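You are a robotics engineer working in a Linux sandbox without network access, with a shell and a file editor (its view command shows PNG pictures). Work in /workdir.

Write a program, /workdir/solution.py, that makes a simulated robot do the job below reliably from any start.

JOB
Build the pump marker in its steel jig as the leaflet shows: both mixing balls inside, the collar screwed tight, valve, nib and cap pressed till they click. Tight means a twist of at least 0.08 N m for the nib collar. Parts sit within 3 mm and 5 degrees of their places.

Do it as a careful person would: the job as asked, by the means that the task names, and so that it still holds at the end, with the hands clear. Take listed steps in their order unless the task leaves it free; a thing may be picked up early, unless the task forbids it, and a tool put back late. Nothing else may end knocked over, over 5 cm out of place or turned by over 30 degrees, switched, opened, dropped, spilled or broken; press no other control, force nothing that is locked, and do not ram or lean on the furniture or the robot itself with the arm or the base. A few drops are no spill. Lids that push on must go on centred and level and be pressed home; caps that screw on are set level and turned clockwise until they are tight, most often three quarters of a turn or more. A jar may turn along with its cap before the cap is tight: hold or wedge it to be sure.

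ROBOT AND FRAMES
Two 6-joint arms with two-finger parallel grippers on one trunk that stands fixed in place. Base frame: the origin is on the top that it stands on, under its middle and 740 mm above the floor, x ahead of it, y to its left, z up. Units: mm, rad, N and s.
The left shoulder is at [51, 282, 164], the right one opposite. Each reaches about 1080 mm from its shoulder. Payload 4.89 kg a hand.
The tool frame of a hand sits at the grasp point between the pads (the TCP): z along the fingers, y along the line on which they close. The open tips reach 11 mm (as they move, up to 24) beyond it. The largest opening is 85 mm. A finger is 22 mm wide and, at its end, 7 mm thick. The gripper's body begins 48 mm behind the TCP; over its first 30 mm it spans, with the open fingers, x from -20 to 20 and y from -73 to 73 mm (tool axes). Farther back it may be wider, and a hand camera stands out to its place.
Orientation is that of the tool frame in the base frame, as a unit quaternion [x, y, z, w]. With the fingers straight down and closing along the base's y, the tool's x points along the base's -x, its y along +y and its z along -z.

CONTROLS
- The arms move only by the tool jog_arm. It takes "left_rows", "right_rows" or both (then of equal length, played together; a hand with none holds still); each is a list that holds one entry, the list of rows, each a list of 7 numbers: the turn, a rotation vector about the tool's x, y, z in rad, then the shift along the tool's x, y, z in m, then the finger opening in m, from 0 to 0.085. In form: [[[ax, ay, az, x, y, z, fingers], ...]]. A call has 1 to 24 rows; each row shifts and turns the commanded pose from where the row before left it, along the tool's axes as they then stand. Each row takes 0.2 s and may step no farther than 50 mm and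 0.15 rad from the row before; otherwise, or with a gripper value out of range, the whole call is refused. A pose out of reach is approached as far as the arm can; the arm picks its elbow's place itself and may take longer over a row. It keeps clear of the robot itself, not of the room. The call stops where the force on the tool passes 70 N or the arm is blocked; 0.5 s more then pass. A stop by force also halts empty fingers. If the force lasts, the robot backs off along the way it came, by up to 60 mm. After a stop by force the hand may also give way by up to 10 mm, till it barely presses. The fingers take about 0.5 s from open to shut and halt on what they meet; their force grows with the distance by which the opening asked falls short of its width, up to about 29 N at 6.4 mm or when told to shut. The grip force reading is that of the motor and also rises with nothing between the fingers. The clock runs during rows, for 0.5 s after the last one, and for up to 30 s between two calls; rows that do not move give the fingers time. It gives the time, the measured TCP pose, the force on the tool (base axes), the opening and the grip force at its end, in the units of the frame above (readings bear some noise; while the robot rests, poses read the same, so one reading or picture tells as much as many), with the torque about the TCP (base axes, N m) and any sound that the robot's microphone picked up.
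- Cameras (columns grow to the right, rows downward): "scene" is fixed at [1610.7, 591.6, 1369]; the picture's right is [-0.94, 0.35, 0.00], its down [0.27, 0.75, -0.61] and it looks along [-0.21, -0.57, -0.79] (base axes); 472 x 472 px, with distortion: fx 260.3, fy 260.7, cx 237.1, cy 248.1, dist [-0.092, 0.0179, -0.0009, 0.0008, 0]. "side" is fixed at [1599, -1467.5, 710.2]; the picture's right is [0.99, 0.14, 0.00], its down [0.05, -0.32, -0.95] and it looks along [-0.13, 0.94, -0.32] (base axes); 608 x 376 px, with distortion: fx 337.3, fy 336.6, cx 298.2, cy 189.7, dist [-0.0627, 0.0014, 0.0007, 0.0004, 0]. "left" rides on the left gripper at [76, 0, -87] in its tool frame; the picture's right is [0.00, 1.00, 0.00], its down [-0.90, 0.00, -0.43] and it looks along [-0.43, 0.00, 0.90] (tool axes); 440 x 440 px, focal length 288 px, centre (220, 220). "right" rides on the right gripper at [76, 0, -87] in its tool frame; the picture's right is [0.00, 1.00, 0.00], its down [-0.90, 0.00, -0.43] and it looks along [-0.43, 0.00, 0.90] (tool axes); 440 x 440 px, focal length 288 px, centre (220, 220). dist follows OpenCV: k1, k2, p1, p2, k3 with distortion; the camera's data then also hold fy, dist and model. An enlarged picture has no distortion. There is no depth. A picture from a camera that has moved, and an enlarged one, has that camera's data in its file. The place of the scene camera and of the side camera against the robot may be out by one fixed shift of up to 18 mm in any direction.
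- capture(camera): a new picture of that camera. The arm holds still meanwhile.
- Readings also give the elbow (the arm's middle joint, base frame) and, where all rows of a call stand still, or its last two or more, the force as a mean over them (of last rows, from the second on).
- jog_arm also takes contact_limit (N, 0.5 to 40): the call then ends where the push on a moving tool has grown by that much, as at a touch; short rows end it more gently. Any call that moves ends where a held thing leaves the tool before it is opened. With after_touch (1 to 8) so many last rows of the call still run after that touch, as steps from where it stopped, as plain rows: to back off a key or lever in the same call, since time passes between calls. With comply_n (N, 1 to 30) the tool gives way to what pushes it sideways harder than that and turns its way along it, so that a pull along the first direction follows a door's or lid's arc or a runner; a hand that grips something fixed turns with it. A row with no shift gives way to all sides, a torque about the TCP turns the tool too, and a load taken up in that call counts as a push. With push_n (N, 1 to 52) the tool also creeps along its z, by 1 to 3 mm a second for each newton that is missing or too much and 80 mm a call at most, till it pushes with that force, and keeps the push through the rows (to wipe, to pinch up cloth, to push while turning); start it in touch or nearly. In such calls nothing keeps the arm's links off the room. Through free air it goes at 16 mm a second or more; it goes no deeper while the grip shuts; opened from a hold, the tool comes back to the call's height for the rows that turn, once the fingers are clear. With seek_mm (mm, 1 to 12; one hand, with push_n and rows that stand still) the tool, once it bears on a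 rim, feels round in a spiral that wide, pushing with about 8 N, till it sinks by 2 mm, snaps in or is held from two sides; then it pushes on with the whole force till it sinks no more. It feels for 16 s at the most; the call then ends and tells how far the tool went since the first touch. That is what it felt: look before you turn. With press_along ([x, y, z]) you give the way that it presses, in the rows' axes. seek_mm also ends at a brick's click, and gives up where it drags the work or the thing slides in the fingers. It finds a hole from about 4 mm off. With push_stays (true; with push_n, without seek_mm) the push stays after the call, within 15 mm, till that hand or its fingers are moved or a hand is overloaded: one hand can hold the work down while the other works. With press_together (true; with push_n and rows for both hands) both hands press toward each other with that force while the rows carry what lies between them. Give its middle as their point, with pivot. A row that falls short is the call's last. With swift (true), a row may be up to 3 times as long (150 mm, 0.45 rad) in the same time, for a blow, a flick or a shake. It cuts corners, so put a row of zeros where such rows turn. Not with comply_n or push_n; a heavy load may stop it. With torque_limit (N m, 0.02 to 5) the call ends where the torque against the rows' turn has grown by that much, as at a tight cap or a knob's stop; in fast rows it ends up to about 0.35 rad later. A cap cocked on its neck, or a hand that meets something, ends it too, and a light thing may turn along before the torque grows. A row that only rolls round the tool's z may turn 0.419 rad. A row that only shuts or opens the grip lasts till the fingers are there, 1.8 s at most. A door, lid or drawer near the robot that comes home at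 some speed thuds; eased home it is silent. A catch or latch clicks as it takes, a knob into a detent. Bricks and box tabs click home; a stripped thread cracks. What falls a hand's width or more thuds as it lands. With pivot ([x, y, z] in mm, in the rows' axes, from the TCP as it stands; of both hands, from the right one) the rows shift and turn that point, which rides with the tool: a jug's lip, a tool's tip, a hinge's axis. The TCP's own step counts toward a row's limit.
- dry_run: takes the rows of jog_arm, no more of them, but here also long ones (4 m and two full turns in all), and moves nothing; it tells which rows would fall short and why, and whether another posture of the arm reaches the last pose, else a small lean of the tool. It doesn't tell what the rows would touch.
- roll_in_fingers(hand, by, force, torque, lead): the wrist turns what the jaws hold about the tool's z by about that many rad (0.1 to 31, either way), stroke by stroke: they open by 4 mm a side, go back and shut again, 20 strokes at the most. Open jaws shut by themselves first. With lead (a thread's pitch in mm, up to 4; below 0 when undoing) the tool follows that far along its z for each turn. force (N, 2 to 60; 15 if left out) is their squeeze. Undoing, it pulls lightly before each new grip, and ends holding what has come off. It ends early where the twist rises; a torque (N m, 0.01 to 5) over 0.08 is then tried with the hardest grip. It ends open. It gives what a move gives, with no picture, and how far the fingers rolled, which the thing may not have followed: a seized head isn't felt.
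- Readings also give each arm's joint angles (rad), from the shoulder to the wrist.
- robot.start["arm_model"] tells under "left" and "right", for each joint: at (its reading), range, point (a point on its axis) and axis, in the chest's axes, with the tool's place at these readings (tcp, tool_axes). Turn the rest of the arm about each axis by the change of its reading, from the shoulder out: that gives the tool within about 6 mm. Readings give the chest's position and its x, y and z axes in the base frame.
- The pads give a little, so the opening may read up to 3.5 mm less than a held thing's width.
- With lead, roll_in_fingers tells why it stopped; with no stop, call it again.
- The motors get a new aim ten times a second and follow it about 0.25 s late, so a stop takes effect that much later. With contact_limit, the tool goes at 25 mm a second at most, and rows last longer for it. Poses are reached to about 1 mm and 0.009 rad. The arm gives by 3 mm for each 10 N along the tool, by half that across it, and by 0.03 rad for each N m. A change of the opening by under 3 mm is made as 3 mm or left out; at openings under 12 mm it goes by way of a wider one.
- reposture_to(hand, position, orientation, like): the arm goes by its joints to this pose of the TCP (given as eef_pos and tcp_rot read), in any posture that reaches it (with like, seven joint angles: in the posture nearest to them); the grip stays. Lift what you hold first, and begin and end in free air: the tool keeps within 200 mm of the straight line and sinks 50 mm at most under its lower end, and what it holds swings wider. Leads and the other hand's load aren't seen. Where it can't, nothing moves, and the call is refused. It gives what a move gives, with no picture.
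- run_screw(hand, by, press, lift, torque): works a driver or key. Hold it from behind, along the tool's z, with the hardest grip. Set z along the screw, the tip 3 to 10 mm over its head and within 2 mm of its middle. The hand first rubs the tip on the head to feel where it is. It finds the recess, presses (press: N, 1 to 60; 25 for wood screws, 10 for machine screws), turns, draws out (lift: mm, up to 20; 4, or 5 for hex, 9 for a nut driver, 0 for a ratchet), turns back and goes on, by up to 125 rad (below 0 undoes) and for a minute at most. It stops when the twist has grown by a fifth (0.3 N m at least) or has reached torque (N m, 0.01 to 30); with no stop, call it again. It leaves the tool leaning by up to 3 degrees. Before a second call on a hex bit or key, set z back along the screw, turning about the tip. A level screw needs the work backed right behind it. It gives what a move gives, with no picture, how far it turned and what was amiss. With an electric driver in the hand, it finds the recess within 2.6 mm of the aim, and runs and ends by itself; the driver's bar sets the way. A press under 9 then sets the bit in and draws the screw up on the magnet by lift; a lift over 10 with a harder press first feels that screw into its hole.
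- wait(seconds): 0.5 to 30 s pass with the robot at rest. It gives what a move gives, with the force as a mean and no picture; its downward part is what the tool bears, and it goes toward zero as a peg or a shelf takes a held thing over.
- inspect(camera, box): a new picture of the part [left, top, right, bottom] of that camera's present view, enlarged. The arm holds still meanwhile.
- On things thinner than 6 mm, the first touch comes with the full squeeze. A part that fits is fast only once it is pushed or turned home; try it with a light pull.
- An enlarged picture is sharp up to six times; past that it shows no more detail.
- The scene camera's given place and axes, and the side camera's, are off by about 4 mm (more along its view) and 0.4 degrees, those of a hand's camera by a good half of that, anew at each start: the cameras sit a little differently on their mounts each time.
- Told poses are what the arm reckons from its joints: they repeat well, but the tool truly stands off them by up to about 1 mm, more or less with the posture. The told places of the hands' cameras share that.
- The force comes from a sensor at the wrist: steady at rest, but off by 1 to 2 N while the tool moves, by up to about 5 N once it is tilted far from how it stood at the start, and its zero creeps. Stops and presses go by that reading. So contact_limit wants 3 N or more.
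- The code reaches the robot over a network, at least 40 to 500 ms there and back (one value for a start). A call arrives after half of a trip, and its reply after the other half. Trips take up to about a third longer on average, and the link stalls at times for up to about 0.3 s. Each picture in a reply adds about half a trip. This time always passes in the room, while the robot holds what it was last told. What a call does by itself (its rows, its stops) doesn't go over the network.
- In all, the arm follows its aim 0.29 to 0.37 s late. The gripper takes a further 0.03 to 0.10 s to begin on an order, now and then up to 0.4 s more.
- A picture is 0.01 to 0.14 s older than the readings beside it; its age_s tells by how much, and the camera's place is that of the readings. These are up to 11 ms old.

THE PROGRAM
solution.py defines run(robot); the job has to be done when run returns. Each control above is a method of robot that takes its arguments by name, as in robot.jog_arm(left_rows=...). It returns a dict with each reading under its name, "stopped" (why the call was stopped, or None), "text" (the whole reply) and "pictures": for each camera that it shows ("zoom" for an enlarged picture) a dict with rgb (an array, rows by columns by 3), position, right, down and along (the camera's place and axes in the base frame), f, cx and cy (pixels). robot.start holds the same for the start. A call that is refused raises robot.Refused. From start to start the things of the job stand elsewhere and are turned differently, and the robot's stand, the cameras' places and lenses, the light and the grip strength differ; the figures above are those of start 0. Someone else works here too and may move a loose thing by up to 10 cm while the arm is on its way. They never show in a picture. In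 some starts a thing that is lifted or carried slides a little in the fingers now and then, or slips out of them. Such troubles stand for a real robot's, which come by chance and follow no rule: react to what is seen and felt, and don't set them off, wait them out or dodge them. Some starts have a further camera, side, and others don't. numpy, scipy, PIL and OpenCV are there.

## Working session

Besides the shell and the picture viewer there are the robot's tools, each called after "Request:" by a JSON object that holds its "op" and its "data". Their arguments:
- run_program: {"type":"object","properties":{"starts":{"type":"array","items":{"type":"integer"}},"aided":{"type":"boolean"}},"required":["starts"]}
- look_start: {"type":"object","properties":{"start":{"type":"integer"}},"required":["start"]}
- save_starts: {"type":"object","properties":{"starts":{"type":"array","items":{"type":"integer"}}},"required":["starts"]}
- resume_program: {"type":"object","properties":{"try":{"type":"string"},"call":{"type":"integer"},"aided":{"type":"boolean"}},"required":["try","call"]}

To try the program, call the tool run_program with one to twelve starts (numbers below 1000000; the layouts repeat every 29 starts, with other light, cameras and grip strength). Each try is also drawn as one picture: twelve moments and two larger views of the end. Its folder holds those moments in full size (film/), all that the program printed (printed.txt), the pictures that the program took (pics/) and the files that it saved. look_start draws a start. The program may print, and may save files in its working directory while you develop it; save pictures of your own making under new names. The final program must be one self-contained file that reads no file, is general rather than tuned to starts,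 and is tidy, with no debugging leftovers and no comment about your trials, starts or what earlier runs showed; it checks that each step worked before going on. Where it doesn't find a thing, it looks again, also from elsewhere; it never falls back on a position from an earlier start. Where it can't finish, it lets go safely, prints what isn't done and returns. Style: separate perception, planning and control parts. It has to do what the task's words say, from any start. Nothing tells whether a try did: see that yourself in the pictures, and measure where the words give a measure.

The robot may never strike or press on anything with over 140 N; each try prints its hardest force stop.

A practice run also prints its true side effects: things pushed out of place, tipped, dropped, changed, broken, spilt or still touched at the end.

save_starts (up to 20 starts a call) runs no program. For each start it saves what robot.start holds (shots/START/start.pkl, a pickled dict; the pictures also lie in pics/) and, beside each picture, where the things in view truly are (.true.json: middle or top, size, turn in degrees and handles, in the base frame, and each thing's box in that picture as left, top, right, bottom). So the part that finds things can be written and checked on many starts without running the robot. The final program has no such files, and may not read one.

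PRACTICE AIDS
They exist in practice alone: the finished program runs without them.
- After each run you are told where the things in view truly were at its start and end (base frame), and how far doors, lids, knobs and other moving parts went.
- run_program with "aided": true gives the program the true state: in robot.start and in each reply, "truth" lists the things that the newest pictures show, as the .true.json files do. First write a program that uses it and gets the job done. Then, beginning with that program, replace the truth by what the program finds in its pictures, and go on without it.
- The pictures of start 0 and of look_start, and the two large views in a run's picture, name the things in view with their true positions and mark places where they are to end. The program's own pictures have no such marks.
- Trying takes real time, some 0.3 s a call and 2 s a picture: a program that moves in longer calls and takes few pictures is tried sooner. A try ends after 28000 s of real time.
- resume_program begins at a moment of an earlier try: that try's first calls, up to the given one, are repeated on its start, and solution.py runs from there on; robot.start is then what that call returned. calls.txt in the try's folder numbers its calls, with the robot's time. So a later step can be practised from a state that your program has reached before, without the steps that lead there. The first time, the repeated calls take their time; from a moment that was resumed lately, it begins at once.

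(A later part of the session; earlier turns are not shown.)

```bash
cd /workdir && cat src/45_grasp.py src/47_regrasp.py src/48_looks.py src/28_measure.py
```

```text
LEAST_GAP = 1.0
LEAST_PLAY = 7.0
APPROACH = 90.0
LIFT = 60.0
CRAMPED_APPROACH = 22.0


@dataclass
class Goal:
    """Where a part is to come to rest, and from how far above that it may be let go."""
    pose: np.ndarray
    early: float = 0.0


@dataclass
class Move:
    """A pose of the tool at which it takes or leaves a part, and how far the fingers are open there.

    The hand comes in along its fingers and lifts the part straight up. Where it is cramped, it comes in from
    close by and leaves the same way.
    """
    pose: np.ndarray
    opening: float
    width: float
    cost: float = 0.0
    cramped: bool = False

    def way_in(self):
        return [self.pose @ shift(z=-back) for back in ((CRAMPED_APPROACH, 0) if self.cramped else (APPROACH, 25, 0))]

    def way_out(self):
        return self.way_in()[0] if self.cramped else raised(self.pose, LIFT)


def plan_lift(world, grasp, load, target):
    """Poses that lift a load and bring it toward the target low over the things, so that it could not fall far."""
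    def room(pose):
        return world.room(pose, grasp.width, load=load)

    way = (target - carry(grasp.pose, load.mean(axis=0))) * [1, 1, 0]
    options = [(0.0, [grasp.way_out()])]
    for height in () if grasp.cramped else (25.0, 40.0, LIFT):
        leave = raised(grasp.pose, height)
        level = list(itertools.takewhile(lambda pose: room(pose) > 15, [leave] + straight(leave, shift(*way) @ leave)))
        while level and min(room(raised(level[-1], up)) for up in (15, 45, 80, 120)) < 25:
            level.pop()
        if len(level) > 2:
            options.append((len(level) * (150 - height), [leave, level[-1]]))
    return max(options, key=lambda option: option[0])[1]


@functools.lru_cache(maxsize=None)
def grips_at(shape, slant):
    """Ways to hold a shape with the fingers closing along its y axis and pointing `slant` off its -z axis.

    Gives the tool's axes in the shape's frame and, for each of its holds, the width, the places of the TCP and
    what each costs: the longer and the farther inside the pads the line of contact is, the less.
    """
    along = np.array([-math.sin(slant), 0, -math.cos(slant)])
    axes = np.column_stack([np.cross([0, 1, 0], along), [0, 1, 0], along])
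    step = max(1.0, shape.length / 24)
    tips = np.array([(x, 0.0, z) for x in range(-16, 10) for z in np.arange(-8, shape.length + 10, step)])

    def inside(points, pad_tips):
        local = (points[None] - pad_tips[:, None]) @ axes
        return np.minimum.reduce([-local[..., 2], PAD_LENGTH + local[..., 2], PAD_HALF_WIDTH - np.abs(local[..., 0])])

    grips = []
    for low, high, radius in shape.holds:
        heights = np.arange(low + 0.25, high, 0.5)
        depth = inside(np.outer(heights, UP), tips)
        tips_here, depth = tips[depth.max(axis=1) > 2.2], depth[depth.max(axis=1) > 2.2]
        places = tips_here - shape.foot - along * tip_depth(2 * radius)
        skin = (shape.skin(10.0)[0][None] - places[:, None]) @ axes
        palm = BODY_BOXES[:1] + finger_boxes(2 * radius)[3::4]
        good = np.min([box_distance(skin, *box).min(axis=1) for box in palm], axis=0) > 4
        for bottom, top, wider, _ in shape.bands:
            if wider > radius + 0.1:
                half = math.sqrt(wider ** 2 - radius ** 2) + (6 if shape.six_sided else 0)
                good &= inside(box_points((-half, 0, bottom), (half, 0, top), 1.5), tips_here).max(axis=1) < -0.8
        touching = depth > 0.7
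        middle = touching @ heights / touching.sum(axis=1)
        off_centre = np.abs((np.outer(middle, UP) - tips_here) @ axes[:, 0])
        costs = (-0.12 * np.minimum(0.5 * touching.sum(axis=1), 16) - 0.5 * np.minimum(depth.max(axis=1), 5)
                 + 0.01 * np.abs(middle - shape.length / 2) + 0.03 * off_centre)
        grips.append((2 * radius, places[good], costs[good]))
    return axes, grips


@functools.lru_cache(maxsize=None)
def fingertip_points(width):
    """A few points on the fingertips (tool frame), both shut on this width and opened just enough to let go."""
    points = []
    for opening in (width, width + LEAST_PLAY):
        tip = tip_depth(opening)
        points += [(x, side * (opening / 2 + out), tip - back) for side in (-1, 1) for out in (0, 7)
                   for x, back in ((-11, 0), (-5.5, 0), (0, 0), (5.5, 0), (11, 0), (-11, 7), (11, 7))]
    return np.array(points)


def fingertip_gaps(world, axes, places, width, ignore=()):
    """The gap round the fingertips for many places of the TCP at once."""
    return world.distance(places[:, None] + fingertip_points(width) @ axes.T, ignore).min(axis=1)


def awkwardness(world, pose):
    """What a pose of the tool costs for its tilt and the arm's posture; None where the arm can't take it."""
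    joints = joints_for(pose)
    if joints is None or world.arm_room(joints) < ARM_GAP:
        return None
    return (0.8 * angle_between(pose[:3, 2], -UP) ** 2 + 6 * pose[2, 1] ** 2 + 1.5 * math.cos(joints[4]) ** 2
            + 0.1 * abs(joints[5]) + 0.5 * max(-pose[2, 0], 0) + 4 * world.brushes_leaflet(pose))


def widest_opening(world, poses, width, ignore=()):
    """The widest useful opening that leaves room at all of these poses, or None."""
    def room(opening):
        return min(world.room(pose, opening, ignore) for pose in poses)

    least = room(width + LEAST_PLAY)
    if least < LEAST_GAP:
        return None
    return next((width + play for play in (18, 12) if room(width + play) >= min(least, 4) - 0.2), width + LEAST_PLAY)


def plan_release(world, shape, held, width, goals, ignore=(), extra_cost=lambda pose: 0.0):
    """The handiest Move that leaves a held part (its pose in the tool's frame) at one of the goals, or None."""
    spins = (np.arange(6) * math.pi / 3 if shape.six_sided
             else np.arange(24) * math.pi / 12 - bearing(inverse(held)[:3, 1]))
    options = [(cost + extra_cost(pose), pose, goal.early)
               for goal in goals for angle in spins for pose in [goal.pose @ spin(angle) @ inverse(held)]
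               if pose[2, 2] < 0.2 for cost in [awkwardness(world, pose)] if cost is not None]
    for cost, pose, early in sorted(options, key=lambda option: option[0])[:8]:
        for height in np.arange(0, early + 0.1, 1.0):
            at = raised(pose, height)
            if world.room(at, width, ignore) >= LEAST_GAP:
                ways = [at, raised(at, 15), raised(at, 45), at @ shift(z=-20), at @ shift(z=-50)]
                opening = widest_opening(world, ways, width, ignore)
                if opening is not None:
                    return Move(at, opening, width, cost)
    return None


def release_costs(world, part, goals, axes, places, width):
    """For each place of the TCP on the part, the least cost of leaving it at a goal; infinite if there is no room."""
    costs = np.full(len(places), np.inf)
    for goal, angle in itertools.product(goals, (0, math.pi)):
        end = goal.pose @ spin(angle)
        turned = end[:3, :3] @ axes
        for height in np.linspace(goal.early, 0, 4) if turned[2, 2] < 0.1 else ():
            gaps = fingertip_gaps(world, turned, carry(raised(end, height), places), width, [part])
            cost = 0.3 * height + 0.8 * angle_between(turned[:, 2], -UP) ** 2 + 0.3 * np.maximum(3 - gaps, 0)
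            costs = np.where(gaps >= LEAST_GAP + 0.3, np.minimum(costs, cost), costs)
    return costs


def grasps_across(world, part, goals):
    """Yields (cost, kind, tool pose, width) for the best few grasps by the part's walls from each direction."""
    uppermost = bearing(part.pose[2, :3]) if abs(part.axis[2]) < 0.99 else 0.0
    for slant in np.radians(np.arange(0, 181, 15)):
        axes, grips = grips_at(part.shape, slant)
        for width, places, costs in grips:
            costs = costs + release_costs(world, part, goals, axes, places, width)
            places, costs = places[np.isfinite(costs)], costs[np.isfinite(costs)]
            for angle in uppermost + np.arange(24) * math.pi / 12 if len(places) else ():
                start = part.pose @ spin(angle)
                turned = start[:3, :3] @ axes
                if turned[2, 2] > -0.45 or abs(turned[2, 1]) > 0.55:
                    continue
                gaps = fingertip_gaps(world, turned, carry(start, places), width, [part])
                total = np.where(gaps >= LEAST_GAP + 0.3, costs + 0.4 * np.maximum(2.5 - gaps, 0), np.inf)
                for k in [k for k in np.argsort(total)[:3] if np.isfinite(total[k])]:
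                    for camera_under in (False, True):
                        pose = frame(turned, carry(start, places[k])) @ spin(math.pi * camera_under)
                        extra = awkwardness(world, pose)
                        if extra is not None:
                            view = 0.8 * math.sin(slant) * camera_under
                            yield total[k] + extra + view, (slant, camera_under, width), pose, width


def grasps_lengthwise(world, part):
    """Yields (cost, kind, tool pose, width) for grasps of a short, lying part by its two ends."""
    shape = part.shape
    if shape is BALL or shape.length > 60 or abs(part.axis[2]) > 0.55:
        return
    down = unit(np.cross(part.axis, np.cross(part.axis, UP)))
    for lean, side, depth, aside in itertools.product((0, -0.3, 0.3), (1, -1), (5.5, 4, 2.5), (0, -3, 3, -6, 6)):
        along, across = turn(part.axis * lean) @ down, side * part.axis
        pose = frame(np.column_stack([np.cross(across, along), across, along]), part.position)
        pose = pose @ shift(aside, 0, depth - tip_depth(shape.length))
        extra = awkwardness(world, pose)
        if extra is not None:
            yield extra + 0.2 * abs(aside) - 0.4 * depth, (lean, side), pose, shape.length


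def plan_grasp(world, part, goals, lengthwise=False, cramped=False):
    """The best Move that takes the part so that it can be left at one of the goals, or None."""
    options = grasps_lengthwise(world, part) if lengthwise else grasps_across(world, part, goals)
    found, tried = [], collections.Counter()
    for cost, kind, pose, width in sorted(((cost + world.failures_near(pose), kind, pose, width)
                                           for cost, kind, pose, width in options), key=lambda option: option[0]):
        if len(found) >= 20 or any(cost > move.cost for move in found):
            break
        if tried[kind] >= 4 or world.room(pose, width, [part]) < LEAST_GAP:
            continue
        move = Move(pose, width, width, cost, cramped)
        coming = [between(pose, move.way_in()[0], share) for share in (0, 0.1, 0.22, 0.45, 0.7, 1)]
        going = [between(pose, move.way_out(), share) for share in (0.17, 0.5, 1)]
        move.opening = widest_opening(world, coming, width)
        if move.opening is None or min(world.room(at, width, [part]) for at in going) < LEAST_GAP:
            continue
        if cramped and plan_route(world, OVER_THE_BENCH, coming[-1], move.opening) is None:
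            continue
        release = plan_release(world, part.shape, inverse(pose) @ part.pose, width, goals, [part])
        tried[kind] += 1
        if release is not None:
            aside = world.room(raised(pose, 5), width + LEAST_PLAY, [part])
            move.cost += release.cost - 0.8 * angle_between(release.pose[:3, 2], -UP) ** 2 + 0.3 * max(6 - aside, 0)
            found.append(move)
    return min(found, key=lambda move: move.cost, default=None)


def teeters(part, board):
    """Whether a part lies so near the board's edge that it may roll off, and far, once the board is stirred."""
    if part.shape not in (NIB, CAP) or abs(part.axis[2]) > 0.1 or part.position[2] < part.shape.radius + BOARD_TOP / 2:
        return False
    rolled = part.position + np.outer((-7, 7), np.cross(part.axis, UP))
    return not ground_level(board, rolled).all()


def free_spots(world):
    """Two level places on or round the board, the roomier first."""
    board = world.one(BOARD)
    x, y = np.meshgrid(np.arange(-60, 106, 15.0), np.arange(-240, 181, 15.0))
    spots = np.c_[x.ravel(), y.ravel(), np.zeros(x.size)] + board.position
    spots[:, 2] = ground_level(board, spots)
    corner = BOARD.corners[2, :2]
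    room = 1.3 * np.abs(box_distance(carry(inverse(board.pose), spots)[:, :2], -corner, corner))
    for thing in world.things:
        if thing is not board:
            tall = thing.shape is LEAFLET or thing.position[2] > 45
            room = np.minimum(room, thing.distance(spots + 10 * UP) * (0.55 if tall else 1))
    room = np.minimum(room, 85) - 0.06 * np.linalg.norm(spots - board.position - [20, -20, 0], axis=1)
    room -= [30 * world.brushes_leaflet(downward(spot + [0, 30, 0])) for spot in spots]
    first, *others = spots[np.argsort(-room)]
    return first, next(spot for spot in others if np.linalg.norm(spot - first) > 60)


def rests_at(shape, spot, tilts):
    """Goals that put a shape down at this spot at these tilts, pointing in various directions."""
    return [Goal(frame(rotation, spot - UP * (shape.skin(1.5)[0] @ rotation.T)[:, 2].min()), 2.0)
            for tilt in tilts for towards in np.radians([0, -90, 180, 90, -45, -135, 45, 135])
            for rotation in [tipped(tilt, towards)]]


def plan_regrasp(world, part, goals, cramped=False):
    """A grasp and a place to lay the part down, from where it can best be taken to the goals; None if there is none."""
    shape, without_it = part.shape, world.without(part)
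    lying = [tilt for tilt in shape.rests if math.sin(tilt) > 0.5]
    spots = free_spots(without_it)
    handy = (rest for spot in spots for rest in rests_at(shape, spot, lying[:1])
             if plan_grasp(without_it, Thing(shape, rest.pose), goals) is not None)
    for rest in itertools.chain(handy, rests_at(shape, spots[0], lying[::-1])):
        grasp = plan_grasp(world, part, [rest], False, cramped) or plan_grasp(world, part, [rest], True, cramped)
        if grasp is not None:
            return grasp, rest
    return None


def plan_fetch(world, part, goal):
    """How to take a part to the goal: a grasp, and where to lay it down first if need be. None if there is no way."""
    for cramped in (False, True):
        grasp = plan_grasp(world, part, [goal], cramped=cramped)
        if grasp is not None:
            return grasp, None
        regrasp = None if part.shape is BALL else plan_regrasp(world, part, [goal], cramped)
        if regrasp is not None:
            return regrasp
    return None


def plan_set_down(world, load, width):
    """A Move that puts a held part down somewhere free: as it can rest, or else as it hangs with the fingers down."""
    spots = free_spots(world)
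    for spot, early in itertools.product(spots, (2.0, 12.0)):
        goals = [replace(goal, early=early) for goal in rests_at(load.shape, spot, load.shape.rests)]
        release = plan_release(world, load.shape, load.pose, width, goals)
        if release is not None:
            return release
    lowest = max(carry(load.pose, load.shape.coarse_skin)[:, 2].max(), tip_depth(width) + 3)
    return Move(downward(spots[0] + UP * lowest), width + 12, width)


def close_views(world, thing, slants):
    """Poses of the tool from which the camera sees a thing closely, one for each slant if there is room.

    Slants count from the vertical, along the thing's axis, one way or the other by their sign.
    """
    ahead = bearing(thing.axis) if abs(thing.axis[2]) < 0.95 else math.pi / 2
    itself, poses = world.stack if thing in world.stack else [thing], []
    for slant in slants:
        options = []
        for yaw, farther in itertools.product(np.arange(-11, 13) * math.pi / 12, (0, 90)):
            pose = viewpoint(thing.position, 230 + thing.shape.reach + farther, yaw, abs(slant))
            cost = awkwardness(world, pose)
            if cost is not None:
                aside = abs(wrap(yaw - ahead - math.pi * (slant < 0))) if slant else 0.0
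                options.append((0.3 * cost + aside + farther / 150, pose))
        for _, pose in sorted(options, key=lambda option: option[0]):
            line = np.linspace(thing.position, carry(pose, CAMERA_MOUNT[:3, 3]), 40)[3:]
            if world.distance(line, itself).min() > 4 and world.room(pose, 85) > 15:
                poses.append(pose)
                break
    return poses


def blindness(world, pose, load, width):
    """What a pose of the tool costs because the two cameras then make out the foot of its load badly."""
    near, far = (carry(hand, CAMERA_MOUNT[:3, 3]) for hand in (pose, world.one(OTHER_HAND).pose))
    part = Thing(load.shape, pose @ load.pose)
    skin = carry(part.pose, part.shape.coarse_skin)
    low = skin[skin[:, 2] < part.foot[2] + 12]
    limbs = balls_along(posture(joints_for(pose))[1])
    hidden = [hand_hides(pose, width, far - gap * UP, points) | limbs_hide(*limbs, far - gap * UP, points)
              for points, gap in itertools.product((low, low - 25 * UP), (25, 55))]
    return 4 * np.mean(hidden) + 2 * max(abs(unit(near - part.foot) @ unit(far - part.foot)) - 0.6, 0)


def upright_pose(world, tips, opening):
    """A pose of the tool with its fingers straight down and their tips at this point."""
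    for yaw in (-0.7, 0.0, -1.4, 0.7):
        pose = downward(tips + UP * tip_depth(opening), yaw)
        if world.room(pose, opening, world.stack) > 10:
            return pose
    return None


HALVES = [(0, 10, 230, 240), (210, 10, 440, 240)]
SURVEY_ROUNDS = [
    [(downward((x, y, 350)), HALVES) for x, y in ((430, 230), (600, 230), (600, -20), (430, -20))]
    + [(downward((480, -30, 380), 0.05 - math.pi), [None])],
    [(downward((430, y, 400), yaw), HALVES) for yaw, y in ((-1.57, -20), (-1.57, 230), (1.57, 230))],
    [(viewpoint(np.array([x, y, 0.0]), 480, yaw, slant), HALVES) for x, y, yaw, slant in (
        (560, 500, 1.7, 0.6), (300, 450, 2.2, 0.65), (330, 100, 2.8, 0.5), (330, -200, -2.2, 0.5),
        (600, -300, -1.4, 0.6))],
]


def fit_level_shift(thing, view, others):
    """The thing as one view shows it, if it has only shifted a little on its ground."""
    x, shares = fit_edges([Sight(view, thing.shape, others)], lambda x: [inverse(view.pose) @ shift(*x) @ thing.pose],
                          [1.5, 1.5], [2, 1.5, 1, 0.6, 0.4, 0.25, 0.2], samples=100, worth=15)
    return Thing(thing.shape, shift(*x) @ thing.pose, shares[0])


def centred(held):
    """A held part's pose (tool frame) as the flat pads leave it: its axis midway between them."""
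    axis = held[:3, 2]
    return frame(aligning(axis, unit(axis * [1, 0, 1])) @ held[:3, :3], held[:3, 3] * [1, 0, 1])


def evidence(sights, shares):
    """The length of the edges that were borne out, beyond what chance would give."""
    return sum(sight.seen * (share - 0.25) for sight, share in zip(sights, shares))


def likeliest_poses(shape, starts, spread, pivot, others, views):
    """The two best poses that coarse fits find from many starts; each may move about `pivot` by `spread`."""
    sights = [Sight(view, shape, others) for view in views]
    free = np.flatnonzero(spread)
    fits = []
    for start in starts:
        def moved(x):
            return nudged(pivot, np.eye(6)[free].T @ x) @ inverse(pivot) @ start

        x, shares = fit_edges(sights, lambda x: [inverse(view.pose) @ moved(x) for view in views],
                              np.take(spread, free), [3, 2, 1.2, 0.7], samples=40)
        fits.append((evidence(sights, shares), moved(x)))
    fits.sort(key=lambda fit: -fit[0])
    LOG('      others', [(round(e), (inverse(pivot) @ p)[:3, 3].round().tolist(), round(math.degrees(angle_between(p[:3, 2], UP)))) for e, p in fits[:4]])  #DEV
    return [fits[0][1]] + [pose for _, pose in fits if apart(pose, fits[0][1])[0] > 2.5][:1]


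def slid_poses(part, pivot, others, views):
    """The likeliest poses to which a held part may have slid and swung between the pads, which are at `pivot`."""
    held = inverse(pivot) @ part.pose
    swings = (0,) if part.shape is BALL else (0, -0.13, 0.13, -0.28, 0.28, -0.45, 0.45)
    starts = [frame(turn([0, swing, 0])) @ held @ shift(z=slide) for swing in swings for slide in range(-30, 31, 6)]
    starts = [pivot @ start for start in starts if abs(start[:3, 3] @ start[:3, 2]) < part.shape.length / 2 + 10]
    return likeliest_poses(part.shape, starts, [4, 0, 4, 0, 0.08, 0], pivot, others, views)


def perched_poses(part, pivot, others, views):
    """The likeliest poses of a part that may sit higher or lower on the stack than expected, or lean."""
    starts = [raised(part.pose, height) for height in (-7, -3.5, 4, 8, 12, 18, 25)]
    starts += [raised(part.pose, 5) @ frame(turn(0.2 * heading(angle))) for angle in np.arange(6) * math.pi / 3]
    return likeliest_poses(part.shape, starts, [3, 3, 3, 0.08, 0.08, 0], pivot, others, views)


@dataclass
class Measurement:
    """A part over the stack. The near camera has the stack `offset` from its known place."""
    part: Thing
    evidence: float
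    offset: np.ndarray
    stack_evidence: float


def fit_on_stack(part, pivot, play, stack, near, far):
    """Fits a part and the stack under it to a picture from the working hand and one from the side.

    The part may have shifted along and turned about the axes of `pivot` by about `play` (six numbers), and rolled
    about its own axis. The far camera is registered to the stack.
    """
    fitted = replace(part)
    sights = [Sight(view, part.shape, stack) for view in (near, far)]
    sights += [sight for pair in zip(*(stack_sights(view, stack, [fitted]) for view in (near, far))) for sight in pair]

    def place(x):
        eyes = inverse(near.pose), inverse(shift(*(x[6:9] + x[9:12])) @ far.pose)
        fitted.pose = nudged(pivot, x) @ inverse(pivot) @ part.pose @ spin(x[12])
        return [eye @ pose for pose in [fitted.pose] + [shift(*x[6:9]) @ thing.pose for thing in stack] for eye in eyes]

    spread = [*play, 1.2, 1.2, 0.6, 0.5, 0.5, 0.5, 0.1 if part.shape.six_sided else 0.001]
    x, shares = fit_edges(sights, place, spread, [2, 1.5, 1, 0.6, 0.4, 0.25, 0.2], samples=100, worth=15)
    place(x)
    fitted.score = float(np.average(shares[:2], weights=[sight.seen + 1e-3 for sight in sights[:2]]))
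    LOG('     fit', part.shape.name, x[:3], np.degrees(x[3:6]), 'off', x[6:9], x[9:12], np.degrees(x[12]), np.array(shares), round(evidence(sights[:2], shares)), round(evidence(sights[2:], shares[2:])))  #DEV
    return Measurement(fitted, evidence(sights[:2], shares), x[6:9], evidence(sights[2:], shares[2:]))


def count_balls(view, barrel):
    """How many balls glint in the dark at the bottom of the barrel, seen from straight above."""
    bottom = barrel.foot + 13 * UP
    scale = view.f / carry(inverse(view.pose), bottom)[2]
    light = np.log(cv2.GaussianBlur(view.rgb.astype(np.float32).mean(axis=2), (0, 0), 0.8 * scale) + 8)
    pixels = np.stack(np.meshgrid(*map(np.arange, view.size)), axis=-1)
    off_axis = np.linalg.norm(view.on_level(pixels, bottom[2]) - bottom, axis=-1)
    light -= np.percentile(light[off_axis < 9], 15)
    peaks = (light == ndimage.maximum_filter(light, int(7 * scale))) & (off_axis < 8)
    LOG("   glints", light[peaks], off_axis[peaks])  #DEV
    return ndimage.label(peaks & (light > 0.35))[1]
```

```bash
cd /workdir && cat src/40_arm.py src/50_control.py src/55_camera.py
```

```text
# ======================================================================================================
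# Planning
# ======================================================================================================

ARM_ORIGIN = np.array([60.0, 420.0, 163.8])
UPPER_ARM, FOREARM, WRIST_ASIDE, WRIST_LINK, WRIST_TO_TCP = 425.0, 392.0, 134.0, 100.0, 242.2
EASY_ANGLES = np.array([(-2.867, 2.867), (-1.558, 1.855), (0.284, 2.762), (-1.052, 4.665), (0.318, 2.824),
                        (-2.954, 2.954)])
SHOULDER_RADIUS = 60.0
ARM_GAP = 5.0
HAND_HULL = np.concatenate([box_points(low, high, 40.0) for low, high in finger_boxes(85) + BODY_BOXES])


def ease(joints):
    """How far the joints stay inside the angles at which the arm moves freely. They can go 0.1 rad beyond."""
    return float(np.minimum(joints - EASY_ANGLES[:, 0], EASY_ANGLES[:, 1] - joints).min())


def joints_for(pose):
    """The left arm's joint angles for a pose of its tool, or None where it is out of reach."""
    x, z = pose[:3, 0], pose[:3, 2]
    wrist = pose[:3, 3] - WRIST_TO_TCP * z - ARM_ORIGIN
    span = math.hypot(wrist[0], wrist[1])
    if span < 1.2 * WRIST_ASIDE:
        return None
    swing = bearing(wrist) + math.asin(WRIST_ASIDE / span)
    out, side = heading(swing), heading(swing + math.pi / 2)
    link = unit(np.cross(z, side))
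    ahead, above = (wrist - WRIST_LINK * link) @ out, (wrist - WRIST_LINK * link)[2]
    cosine = (ahead ** 2 + above ** 2 - UPPER_ARM ** 2 - FOREARM ** 2) / (2 * UPPER_ARM * FOREARM)
    if abs(cosine) >= 1 or abs(z @ side) > 0.99:
        return None
    elbow = math.acos(cosine)
    shoulder = math.atan2(ahead, above) - math.atan2(FOREARM * math.sin(elbow), UPPER_ARM + FOREARM * cosine)
    joints = np.array([-swing, shoulder, elbow, shoulder + elbow + math.atan2(link[2], link @ out),
                       math.pi / 2 + math.asin(z @ side), math.atan2(np.cross(link, x) @ z, -link @ x)])
    return joints if ease(joints) > -0.1 else None


def posture(joints):
    """The tool's pose at these joint angles, and the arm's links from the upper arm on, as (end, end, radius)."""
    out, side = heading(-joints[0]), heading(math.pi / 2 - joints[0])
    bend, pitch = joints[1] + joints[2], joints[3] - joints[1] - joints[2]
    elbow = ARM_ORIGIN + UPPER_ARM * (math.sin(joints[1]) * out + math.cos(joints[1]) * UP)
    first = elbow + FOREARM * (math.sin(bend) * out + math.cos(bend) * UP)
    link = math.cos(pitch) * out + math.sin(pitch) * UP
    z = math.sin(joints[4]) * np.cross(side, link) - math.cos(joints[4]) * side
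    x = turn(-z * joints[5]) @ -link
    second = first - WRIST_ASIDE * side
    wrist = second + WRIST_LINK * link
    links = [(ARM_ORIGIN - 138 * side, elbow - 138 * side, 46), (elbow, first, 42), (first, second, 44),
             (second - 20 * link, wrist, 44), (wrist - 20 * z, wrist + 90 * z, 44)]
    return frame(np.column_stack([x, np.cross(z, x), z]), wrist + WRIST_TO_TCP * z), links


def balls_along(links):
    """Centres and radii of balls that cover the links."""
    return join((centres, np.full(len(centres), radius)) for a, b, radius in links
                for centres in [np.linspace(a, b, 2 + int(np.linalg.norm(b - a) / 28))])


def self_room(pose, links):
    """How much farther than the robot insists on the hand stays from its own arm's foot, shoulder and long links."""
    (shoulder, upper_end, _), (elbow, fore_end, _) = links[:2]
    wrist_room = np.linalg.norm((links[3][1] - ARM_ORIGIN)[:2]) - 1.46 * WRIST_ASIDE
    zones = [(ARM_ORIGIN * [1, 1, 0], ARM_ORIGIN, 87), (ARM_ORIGIN, shoulder, 85), (shoulder, upper_end, 85),
             (elbow, fore_end, 57)]
    hull = carry(pose, HAND_HULL)
    return min(wrist_room, *(segment_distance(hull, a, b).min() - radius for a, b, radius in zones))


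@functools.lru_cache(maxsize=None)
def hand_points(opening):
    """Points on the hand (tool frame), each with the room that it wants beyond that of the fingertips."""
    fingers = [(box_points(low, high, 3.0 if high[2] > 0 else 6.0)) for low, high in finger_boxes(opening)]
    body = [box_points(low, high, 12.0) for low, high in BODY_BOXES]
    points = np.concatenate(fingers + body)
    return points, np.clip(0.1 * (tip_depth(opening) - 10 - points[:, 2]), 0, 8)


class World:
    """What is known of the things on the bench. The stack is the jig with the parts that sit on it."""

    NEAR = 40.0
    RACK_FROM_BOARD = np.array([-125.0, 355.0, 260.0])

    def __init__(self):
        self.things = []
        self.stack = []
        self.failed_grasps = []

    def one(self, shape):
        return next((thing for thing in self.things if thing.shape is shape), None)

    def loose(self, shape):
        return [thing for thing in self.things if thing.shape is shape and thing not in self.stack]

    def forget(self, thing):
        self.things = [kept for kept in self.things if kept is not thing]
        self.stack = [kept for kept in self.stack if kept is not thing]

    def solids(self, but=None):
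        return [thing for thing in self.things if isinstance(thing.shape, Shape) and thing is not but]

    def stack_top(self):
        return max(thing.top[2] for thing in self.stack)

    def move_stack(self, jig_pose):
        change = jig_pose @ inverse(self.stack[0].pose)
        for thing in self.stack:
            thing.pose = change @ thing.pose

    def failures_near(self, pose):
        """The extra cost of a grasp that is like others that have failed."""
        return sum(2.0 for failed in self.failed_grasps if apart(failed, pose)[0] < 15 and apart(failed, pose)[1] < 0.3)

    def without(self, thing):
        other = copy.copy(self)
        other.forget(thing)
        return other

    def distance(self, points, ignore=()):
        """How far each point is from the bench and the things on it (at most NEAR)."""
        nearest = np.minimum(points[..., 2], self.NEAR)
        for thing in self.things:
            if thing not in ignore:
                near = np.abs(points - thing.position).max(axis=-1) < thing.shape.reach + self.NEAR
                if near.any():
                    nearest[near] = np.minimum(nearest[near], thing.distance(points[near]))
        return nearest

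    def arm_room(self, joints):
        """How far the arm stays from the bench, the things, the rack of prints on the left, and its own limits."""
        pose, links = posture(joints)
        centres, radii = balls_along(links)
        nearest = centres[:, 2]
        for thing in self.things:
            nearest = np.minimum(nearest, thing.distance(centres))
        if self.one(BOARD) is not None:
            x, y, z = (centres - self.one(BOARD).position - self.RACK_FROM_BOARD).T
            nearest = np.minimum(nearest, np.maximum(np.maximum((np.abs(x) - y) / math.sqrt(2), -y), -z))
        return float(min((nearest - radii).min(), self_room(pose, links), ARM_GAP + 300 * ease(joints)))

    def brushes_leaflet(self, pose):
        """Whether the bulge of the arm's shoulder comes to touch the leaflet at this pose of the tool."""
        joints, leaflet = joints_for(pose), self.one(LEAFLET)
        if joints is None or leaflet is None:
            return False
        shoulder = posture(joints)[1][0][0]
        return bool(leaflet.distance(shoulder) < SHOULDER_RADIUS + ARM_GAP)

    def room(self, pose, opening, ignore=(), load=None):
        """The least gap round the hand and its load (points in the tool's frame); negative if the arm lacks room."""
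        joints = joints_for(pose)
        spare = -math.inf if joints is None else self.arm_room(joints) - ARM_GAP
        if spare < 0:
            return spare
        points, wanted = hand_points(round(opening))
        gap = (self.distance(carry(pose, points), ignore) - wanted).min()
        return float(gap if load is None else min(gap, self.distance(carry(pose, load), ignore).min()))


OVER_THE_BENCH = downward((520, 120, 330))


def sweep(start, goal):
    """Poses from start to goal, evenly through the joint angles."""
    first, last = joints_for(start), joints_for(goal)
    if first is None or last is None:
        return None
    count = 1 + int(max(np.abs(last - first).max() / 0.11, apart(start, goal)[0] / 35))
    return [posture(first + (last - first) * k / count)[0] for k in range(1, count)] + [goal]


def straight(start, goal, step=15.0):
    distance, angle = apart(start, goal)
    count = 1 + int(max(distance / step, angle / 0.1))
    return [between(start, goal, k / count) for k in range(1, count + 1)]


def winding_route(start, goal, free):
    """A way for where the plain ones fail: from both ends, trees of joint angles grow at random till they meet."""
    random = np.random.default_rng(0)
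    trees = [[[joints_for(pose)]] for pose in (start, goal)]
    if any(tree[0][0] is None for tree in trees):
        return None

    def grow(tree, target):
        path = min(tree, key=lambda path: np.linalg.norm(path[-1] - target))
        for joints in np.linspace(path[-1], target, 2 + int(np.abs(target - path[-1]).max() / 0.03))[1:]:
            if not free(posture(joints)[0]):
                break
            path = path + [joints]
            tree.append(path)
        return path

    for side in (0, 1) * 200:
        near = grow(trees[side], random.normal(trees[side][random.integers(len(trees[side]))][-1], 0.1))
        far = grow(trees[1 - side], near[-1])
        if np.allclose(near[-1], far[-1]):
            return [posture(joints)[0] for joints in (far + near[::-1] if side else near + far[::-1])]
    return None


def plan_route(world, start, goal, opening, load=None):
    """Poses that lead from start to goal, over the things where they are in the way; None if there are none."""
    def room(pose):
        return world.room(pose, opening, load=load)

    at_start, at_goal = room(start) - 0.5, room(goal) - 0.5

    def free(pose, wanted=8.0):
        return room(pose) >= min(wanted, at_start + 0.15 * apart(start, pose)[0], at_goal + 0.15 * apart(goal, pose)[0])

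    for wanted, by, level in itertools.product((25.0, 8.0), ([], [OVER_THE_BENCH]), (0, *range(100, 341, 30))):
        leave, arrive = (raised(pose, max(level - pose[2, 3], 0)) for pose in (start, goal))
        legs = [sweep(a, b) for a, b in zip([leave] + by, by + [arrive])]
        if (all(legs) and all(free(pose, wanted) for leg in legs for pose in leg)
                and min(map(room, straight(start, leave))) >= min(at_start, 3)
                and min(map(room, straight(arrive, goal))) >= min(at_goal, 3)):
            return [leave] + [pose for leg in legs for pose in leg] + [goal]
    return winding_route(start, goal, free)


def viewpoint(point, distance, yaw, slant):
    """A tool pose whose camera sees the point, clear of the fingers, from `slant` off the vertical."""
    inner = min(slant, 0.3)
    pose = downward((0, 0, 0), yaw) @ frame(turn([0, inner - slant, 0]))
    eye = CAMERA_MOUNT[:3, 3] + distance * np.array([-math.sin(inner), 0, math.cos(inner)])
    return shift(*(point - carry(pose, eye))) @ pose


PARKED = downward((411.0, -321.0, 470.0), 1.4)


def watching(point):
    """Where the right hand stays to watch the point between its open fingers; its upper arm stays well back."""
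    way = point - PARKED[:3, 3]
    eye_height = point[2] + (math.hypot(way[0], way[1]) + CAMERA_MOUNT[0, 3]) / math.tan(0.8)
    return downward((*PARKED[:2, 3], max(eye_height + CAMERA_MOUNT[2, 3], 280.0)), bearing(way))


# ======================================================================================================
# Control
# ======================================================================================================

class Trouble(Exception):
    """A step that did not work."""


class Missing(Trouble):
    """A thing that a search of the whole bench did not turn up."""


class Hand:
    """Moves one hand and keeps track of where it is and where it is told to be."""

    ROWS_PER_CALL = 24

    def __init__(self, robot, side):
        self.robot, self.side = robot, side
        self.heard, self.offset = "", np.zeros(3)
        self.note(robot.start)
        self.aim, self.opening = self.pose, min(self.width, 85.0)

    def note(self, reply):
        """Takes in the readings of a reply; tells why the call stopped, if it did."""
        self.pose = frame(Rotation.from_quat(reply[self.side + "_tcp_rot"]).as_matrix(),
                          self.offset + reply[self.side + "_eef_pos"])
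        self.force = np.array(reply[self.side + "_contact_force"], float)
        self.torque = np.array(reply[self.side + "_ft_torque"], float)
        self.width = float(reply[self.side + "_grip_width"])
        self.heard += "".join(line for line in reply["text"].splitlines() if line.startswith("heard"))
        self.reply = reply  #DEV
        if reply["stopped"] or "heard" in reply["text"]: LOG("    !", reply["stopped"], [l for l in reply["text"].splitlines() if l.startswith("heard")], self.pose[:3, 3], self.force, self.width)  #DEV
        return reply["stopped"]

    def align(self, pose):
        """Takes in the tool's pose as a picture tells it; the readings, which lie a little off, are drawn to that."""
        change = 0.5 * (pose - self.pose)[:3, 3]
        self.offset, self.aim, self.pose = self.offset + change, shift(*change) @ self.aim, pose

    def jog(self, steps, **options):
        """Plays steps, each a pose in the axes that the step before left; tells why it stopped, if it did."""
        rows = [[float(v) for v in (*turn_vector(step), *step[:3, 3] / 1000, self.opening / 1000)] for step in steps]
        stopped = self.note(self.robot.jog_arm(**{self.side + "_rows": [rows]}, **options))
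        for step in steps:
            self.aim = self.aim @ frame(turn(turn_vector(step)), step[:3, 3])
        if stopped:
            self.aim = self.pose
        return stopped

    def follow(self, poses, step=40.0, **options):
        """Goes through the poses in straight lines, `step` mm to a row at most; tells why it stopped, if it did."""
        steps, at = [], self.aim
        for pose in poses:
            distance, angle = apart(at, pose)
            count = math.ceil(max(distance / step, angle / 0.14) - 1e-4)
            stations = [between(at, pose, k / max(count, 1)) for k in range(count + 1)]
            steps += [inverse(a) @ b for a, b in zip(stations[:-1], stations[1:])]
            at = stations[-1]
        for first in range(0, len(steps), self.ROWS_PER_CALL):
            stopped = self.jog(steps[first:first + self.ROWS_PER_CALL], **options)
            if stopped:
                return stopped
            distance, angle = apart(self.aim, self.pose)
            if distance > 2 or angle > 0.015: LOG("    lag", distance, angle, self.force)  #DEV
            self.aim = self.pose if distance > 2.5 or angle > 0.03 else between(self.aim, self.pose, 0.25)
            if distance > 10 or angle > 0.1:
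                return "it fell short of its goal"
        return None

    def grip(self, opening):
        self.opening = float(np.clip(opening, 0, 85))
        self.jog([np.eye(4)] * 3)
        return self.width


class Arm(Hand):
    """The working hand. It goes round the known things and keeps track of its load (posed in the tool's frame)."""

    TOUCH = "the force on the tool changed"
    CLEAR = 220.0

    def __init__(self, robot, world):
        super().__init__(robot, "left")
        self.world = world
        self.load, self.load_width = None, 0.0

    def carried(self):
        return Thing(self.load.shape, self.pose @ self.load.pose)

    def check_load(self):
        if self.load is not None and self.width < max(0.4 * self.load_width, self.opening + 1):
            name, self.load = self.load.shape.name, None
            raise Trouble(f"the {name} slipped out of the fingers")

    def move(self, poses, step=40.0, feel=None):
        """Goes through the poses. With `feel` (N) it ends at a touch, and tells whether there was one."""
        stopped = self.follow(poses, step, **({"contact_limit": feel} if feel else {}))
        if stopped and self.TOUCH not in stopped:
            self.grip(self.opening)
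            self.check_load()
            raise Trouble(f"the arm stopped: {stopped}")
        self.check_load()
        return bool(stopped)

    def load_points(self):
        return None if self.load is None else carry(self.load.pose, self.load.shape.coarse_skin)

    def room(self, pose):
        return self.world.room(pose, max(self.width, 0), load=self.load_points())

    def route_to(self, goal):
        return plan_route(self.world, self.aim, goal, max(self.width, 0), self.load_points())

    def go(self, goal):
        route = self.route_to(goal)
        if route is None:
            DUMP("route", self.world, self.aim, goal, self.width)  #DEV
            raise Trouble("there is no free way for the arm")
        self.move(route, step=40.0 if self.load is None else 15.0)

    def push(self, depth):
        """Aims so much lower while in touch; the arm gives, so the force grows."""
        self.jog([inverse(self.aim) @ raised(self.aim, -depth)])

    def relax(self):
        self.jog([inverse(self.aim) @ self.pose])

    def grasp(self, part, grasp):
        """Shuts the fingers on a part, lightly on a ball; they open again if they don't end at its width."""
        self.grip(grasp.width - 2.5 if part.shape is BALL else 0)
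        if not max(grasp.width - max(4.0, 0.22 * grasp.width), self.opening + 1) < self.width < grasp.width + 2:
            LOG("   width", self.width, grasp.width)  #DEV
            self.grip(grasp.opening)
            raise Trouble(f"the fingers missed the {part.shape.name}")
        held = inverse(self.pose) @ part.pose
        self.load, self.load_width = Thing(part.shape, centred(held) if abs(held[1, 2]) < 0.5 else held), grasp.width
        self.world.forget(part)

    def let_go(self, opening):
        """Opens the fingers and backs out; gives the part as it was left."""
        self.check_load()
        part, self.load = self.carried(), None
        self.grip(opening)
        self.move([self.aim @ shift(z=-50)], step=15)
        return part

    def withdraw(self):
        """Backs off along the fingers and then rises over all low things, as far as there is room."""
        def retreat(pose):
            if self.aim[2, 3] < min(self.CLEAR, pose[2, 3] + 5) and self.world.room(pose, self.width) > 0:
                self.follow([pose], 20, contact_limit=10)

        retreat(self.aim @ shift(z=-60))
        retreat(raised(self.aim, self.CLEAR - self.aim[2, 3]))

    def roll(self, angle, lead, torque):
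        """Turns what stands between the fingers, stroke by stroke; tells how far, and whether it met resistance."""
        reply = self.robot.roll_in_fingers(hand=self.side, by=angle, force=15, torque=torque, lead=lead)
        stopped = self.note(reply)
        self.aim, self.opening = self.pose, self.width
        return float(reply["fingers rolled"]), bool(stopped)

    def twist(self, torque):
        """Turns what the fingers hold clockwise in small steps; tells whether the twist reached this torque."""
        start, zero = self.aim, self.torque[2]
        reached = False
        while not reached and apart(start, self.aim)[1] < 0.45:
            self.jog([spin(0.015)] + [np.eye(4)] * 2)
            reached = self.torque[2] - zero >= torque
            LOG("    twist", apart(start, self.aim)[1], self.torque[2] - zero)  #DEV
        return reached


class Camera:
    """Takes pictures with the camera on one of the hands, of which the first is the working one."""

    def __init__(self, hand, hands, lens):
        self.hand, self.hands = hand, hands
        self.correction = np.eye(4)
        self.f, self.size = float(lens["f"]), lens["rgb"].shape[0]

    def view(self, box=None):
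        robot, side = self.hand.robot, self.hand.side
        if box is None:
            picture = robot.capture(camera=side)["pictures"][side]
        else:
            picture = robot.inspect(camera=side, box=[int(edge) for edge in box])["pictures"]["zoom"]
        self.hand.align(View(picture).told @ inverse(CAMERA_MOUNT))
        joints = joints_for(self.hands[0].pose) if self.hand is not self.hands[0] else None
        return View(picture, self.correction, [(hand.pose, hand.width) for hand in self.hands],
                    None if joints is None else balls_along(posture(joints)[1]))

    def view_of(self, point, radius):
        """An enlarged picture of what lies within `radius` of the point."""
        local = carry(inverse(self.hand.pose @ CAMERA_MOUNT @ self.correction), point)
        half = int(np.clip(self.f * radius * np.linalg.norm(local) / local[2] ** 2, self.size / 12 + 1, self.size / 2))
        corner = np.clip(np.round(self.size / 2 + self.f * local[:2] / local[2] - half), 0, self.size - 2 * half)
        return self.view([*corner, *(corner + 2 * half)])
```

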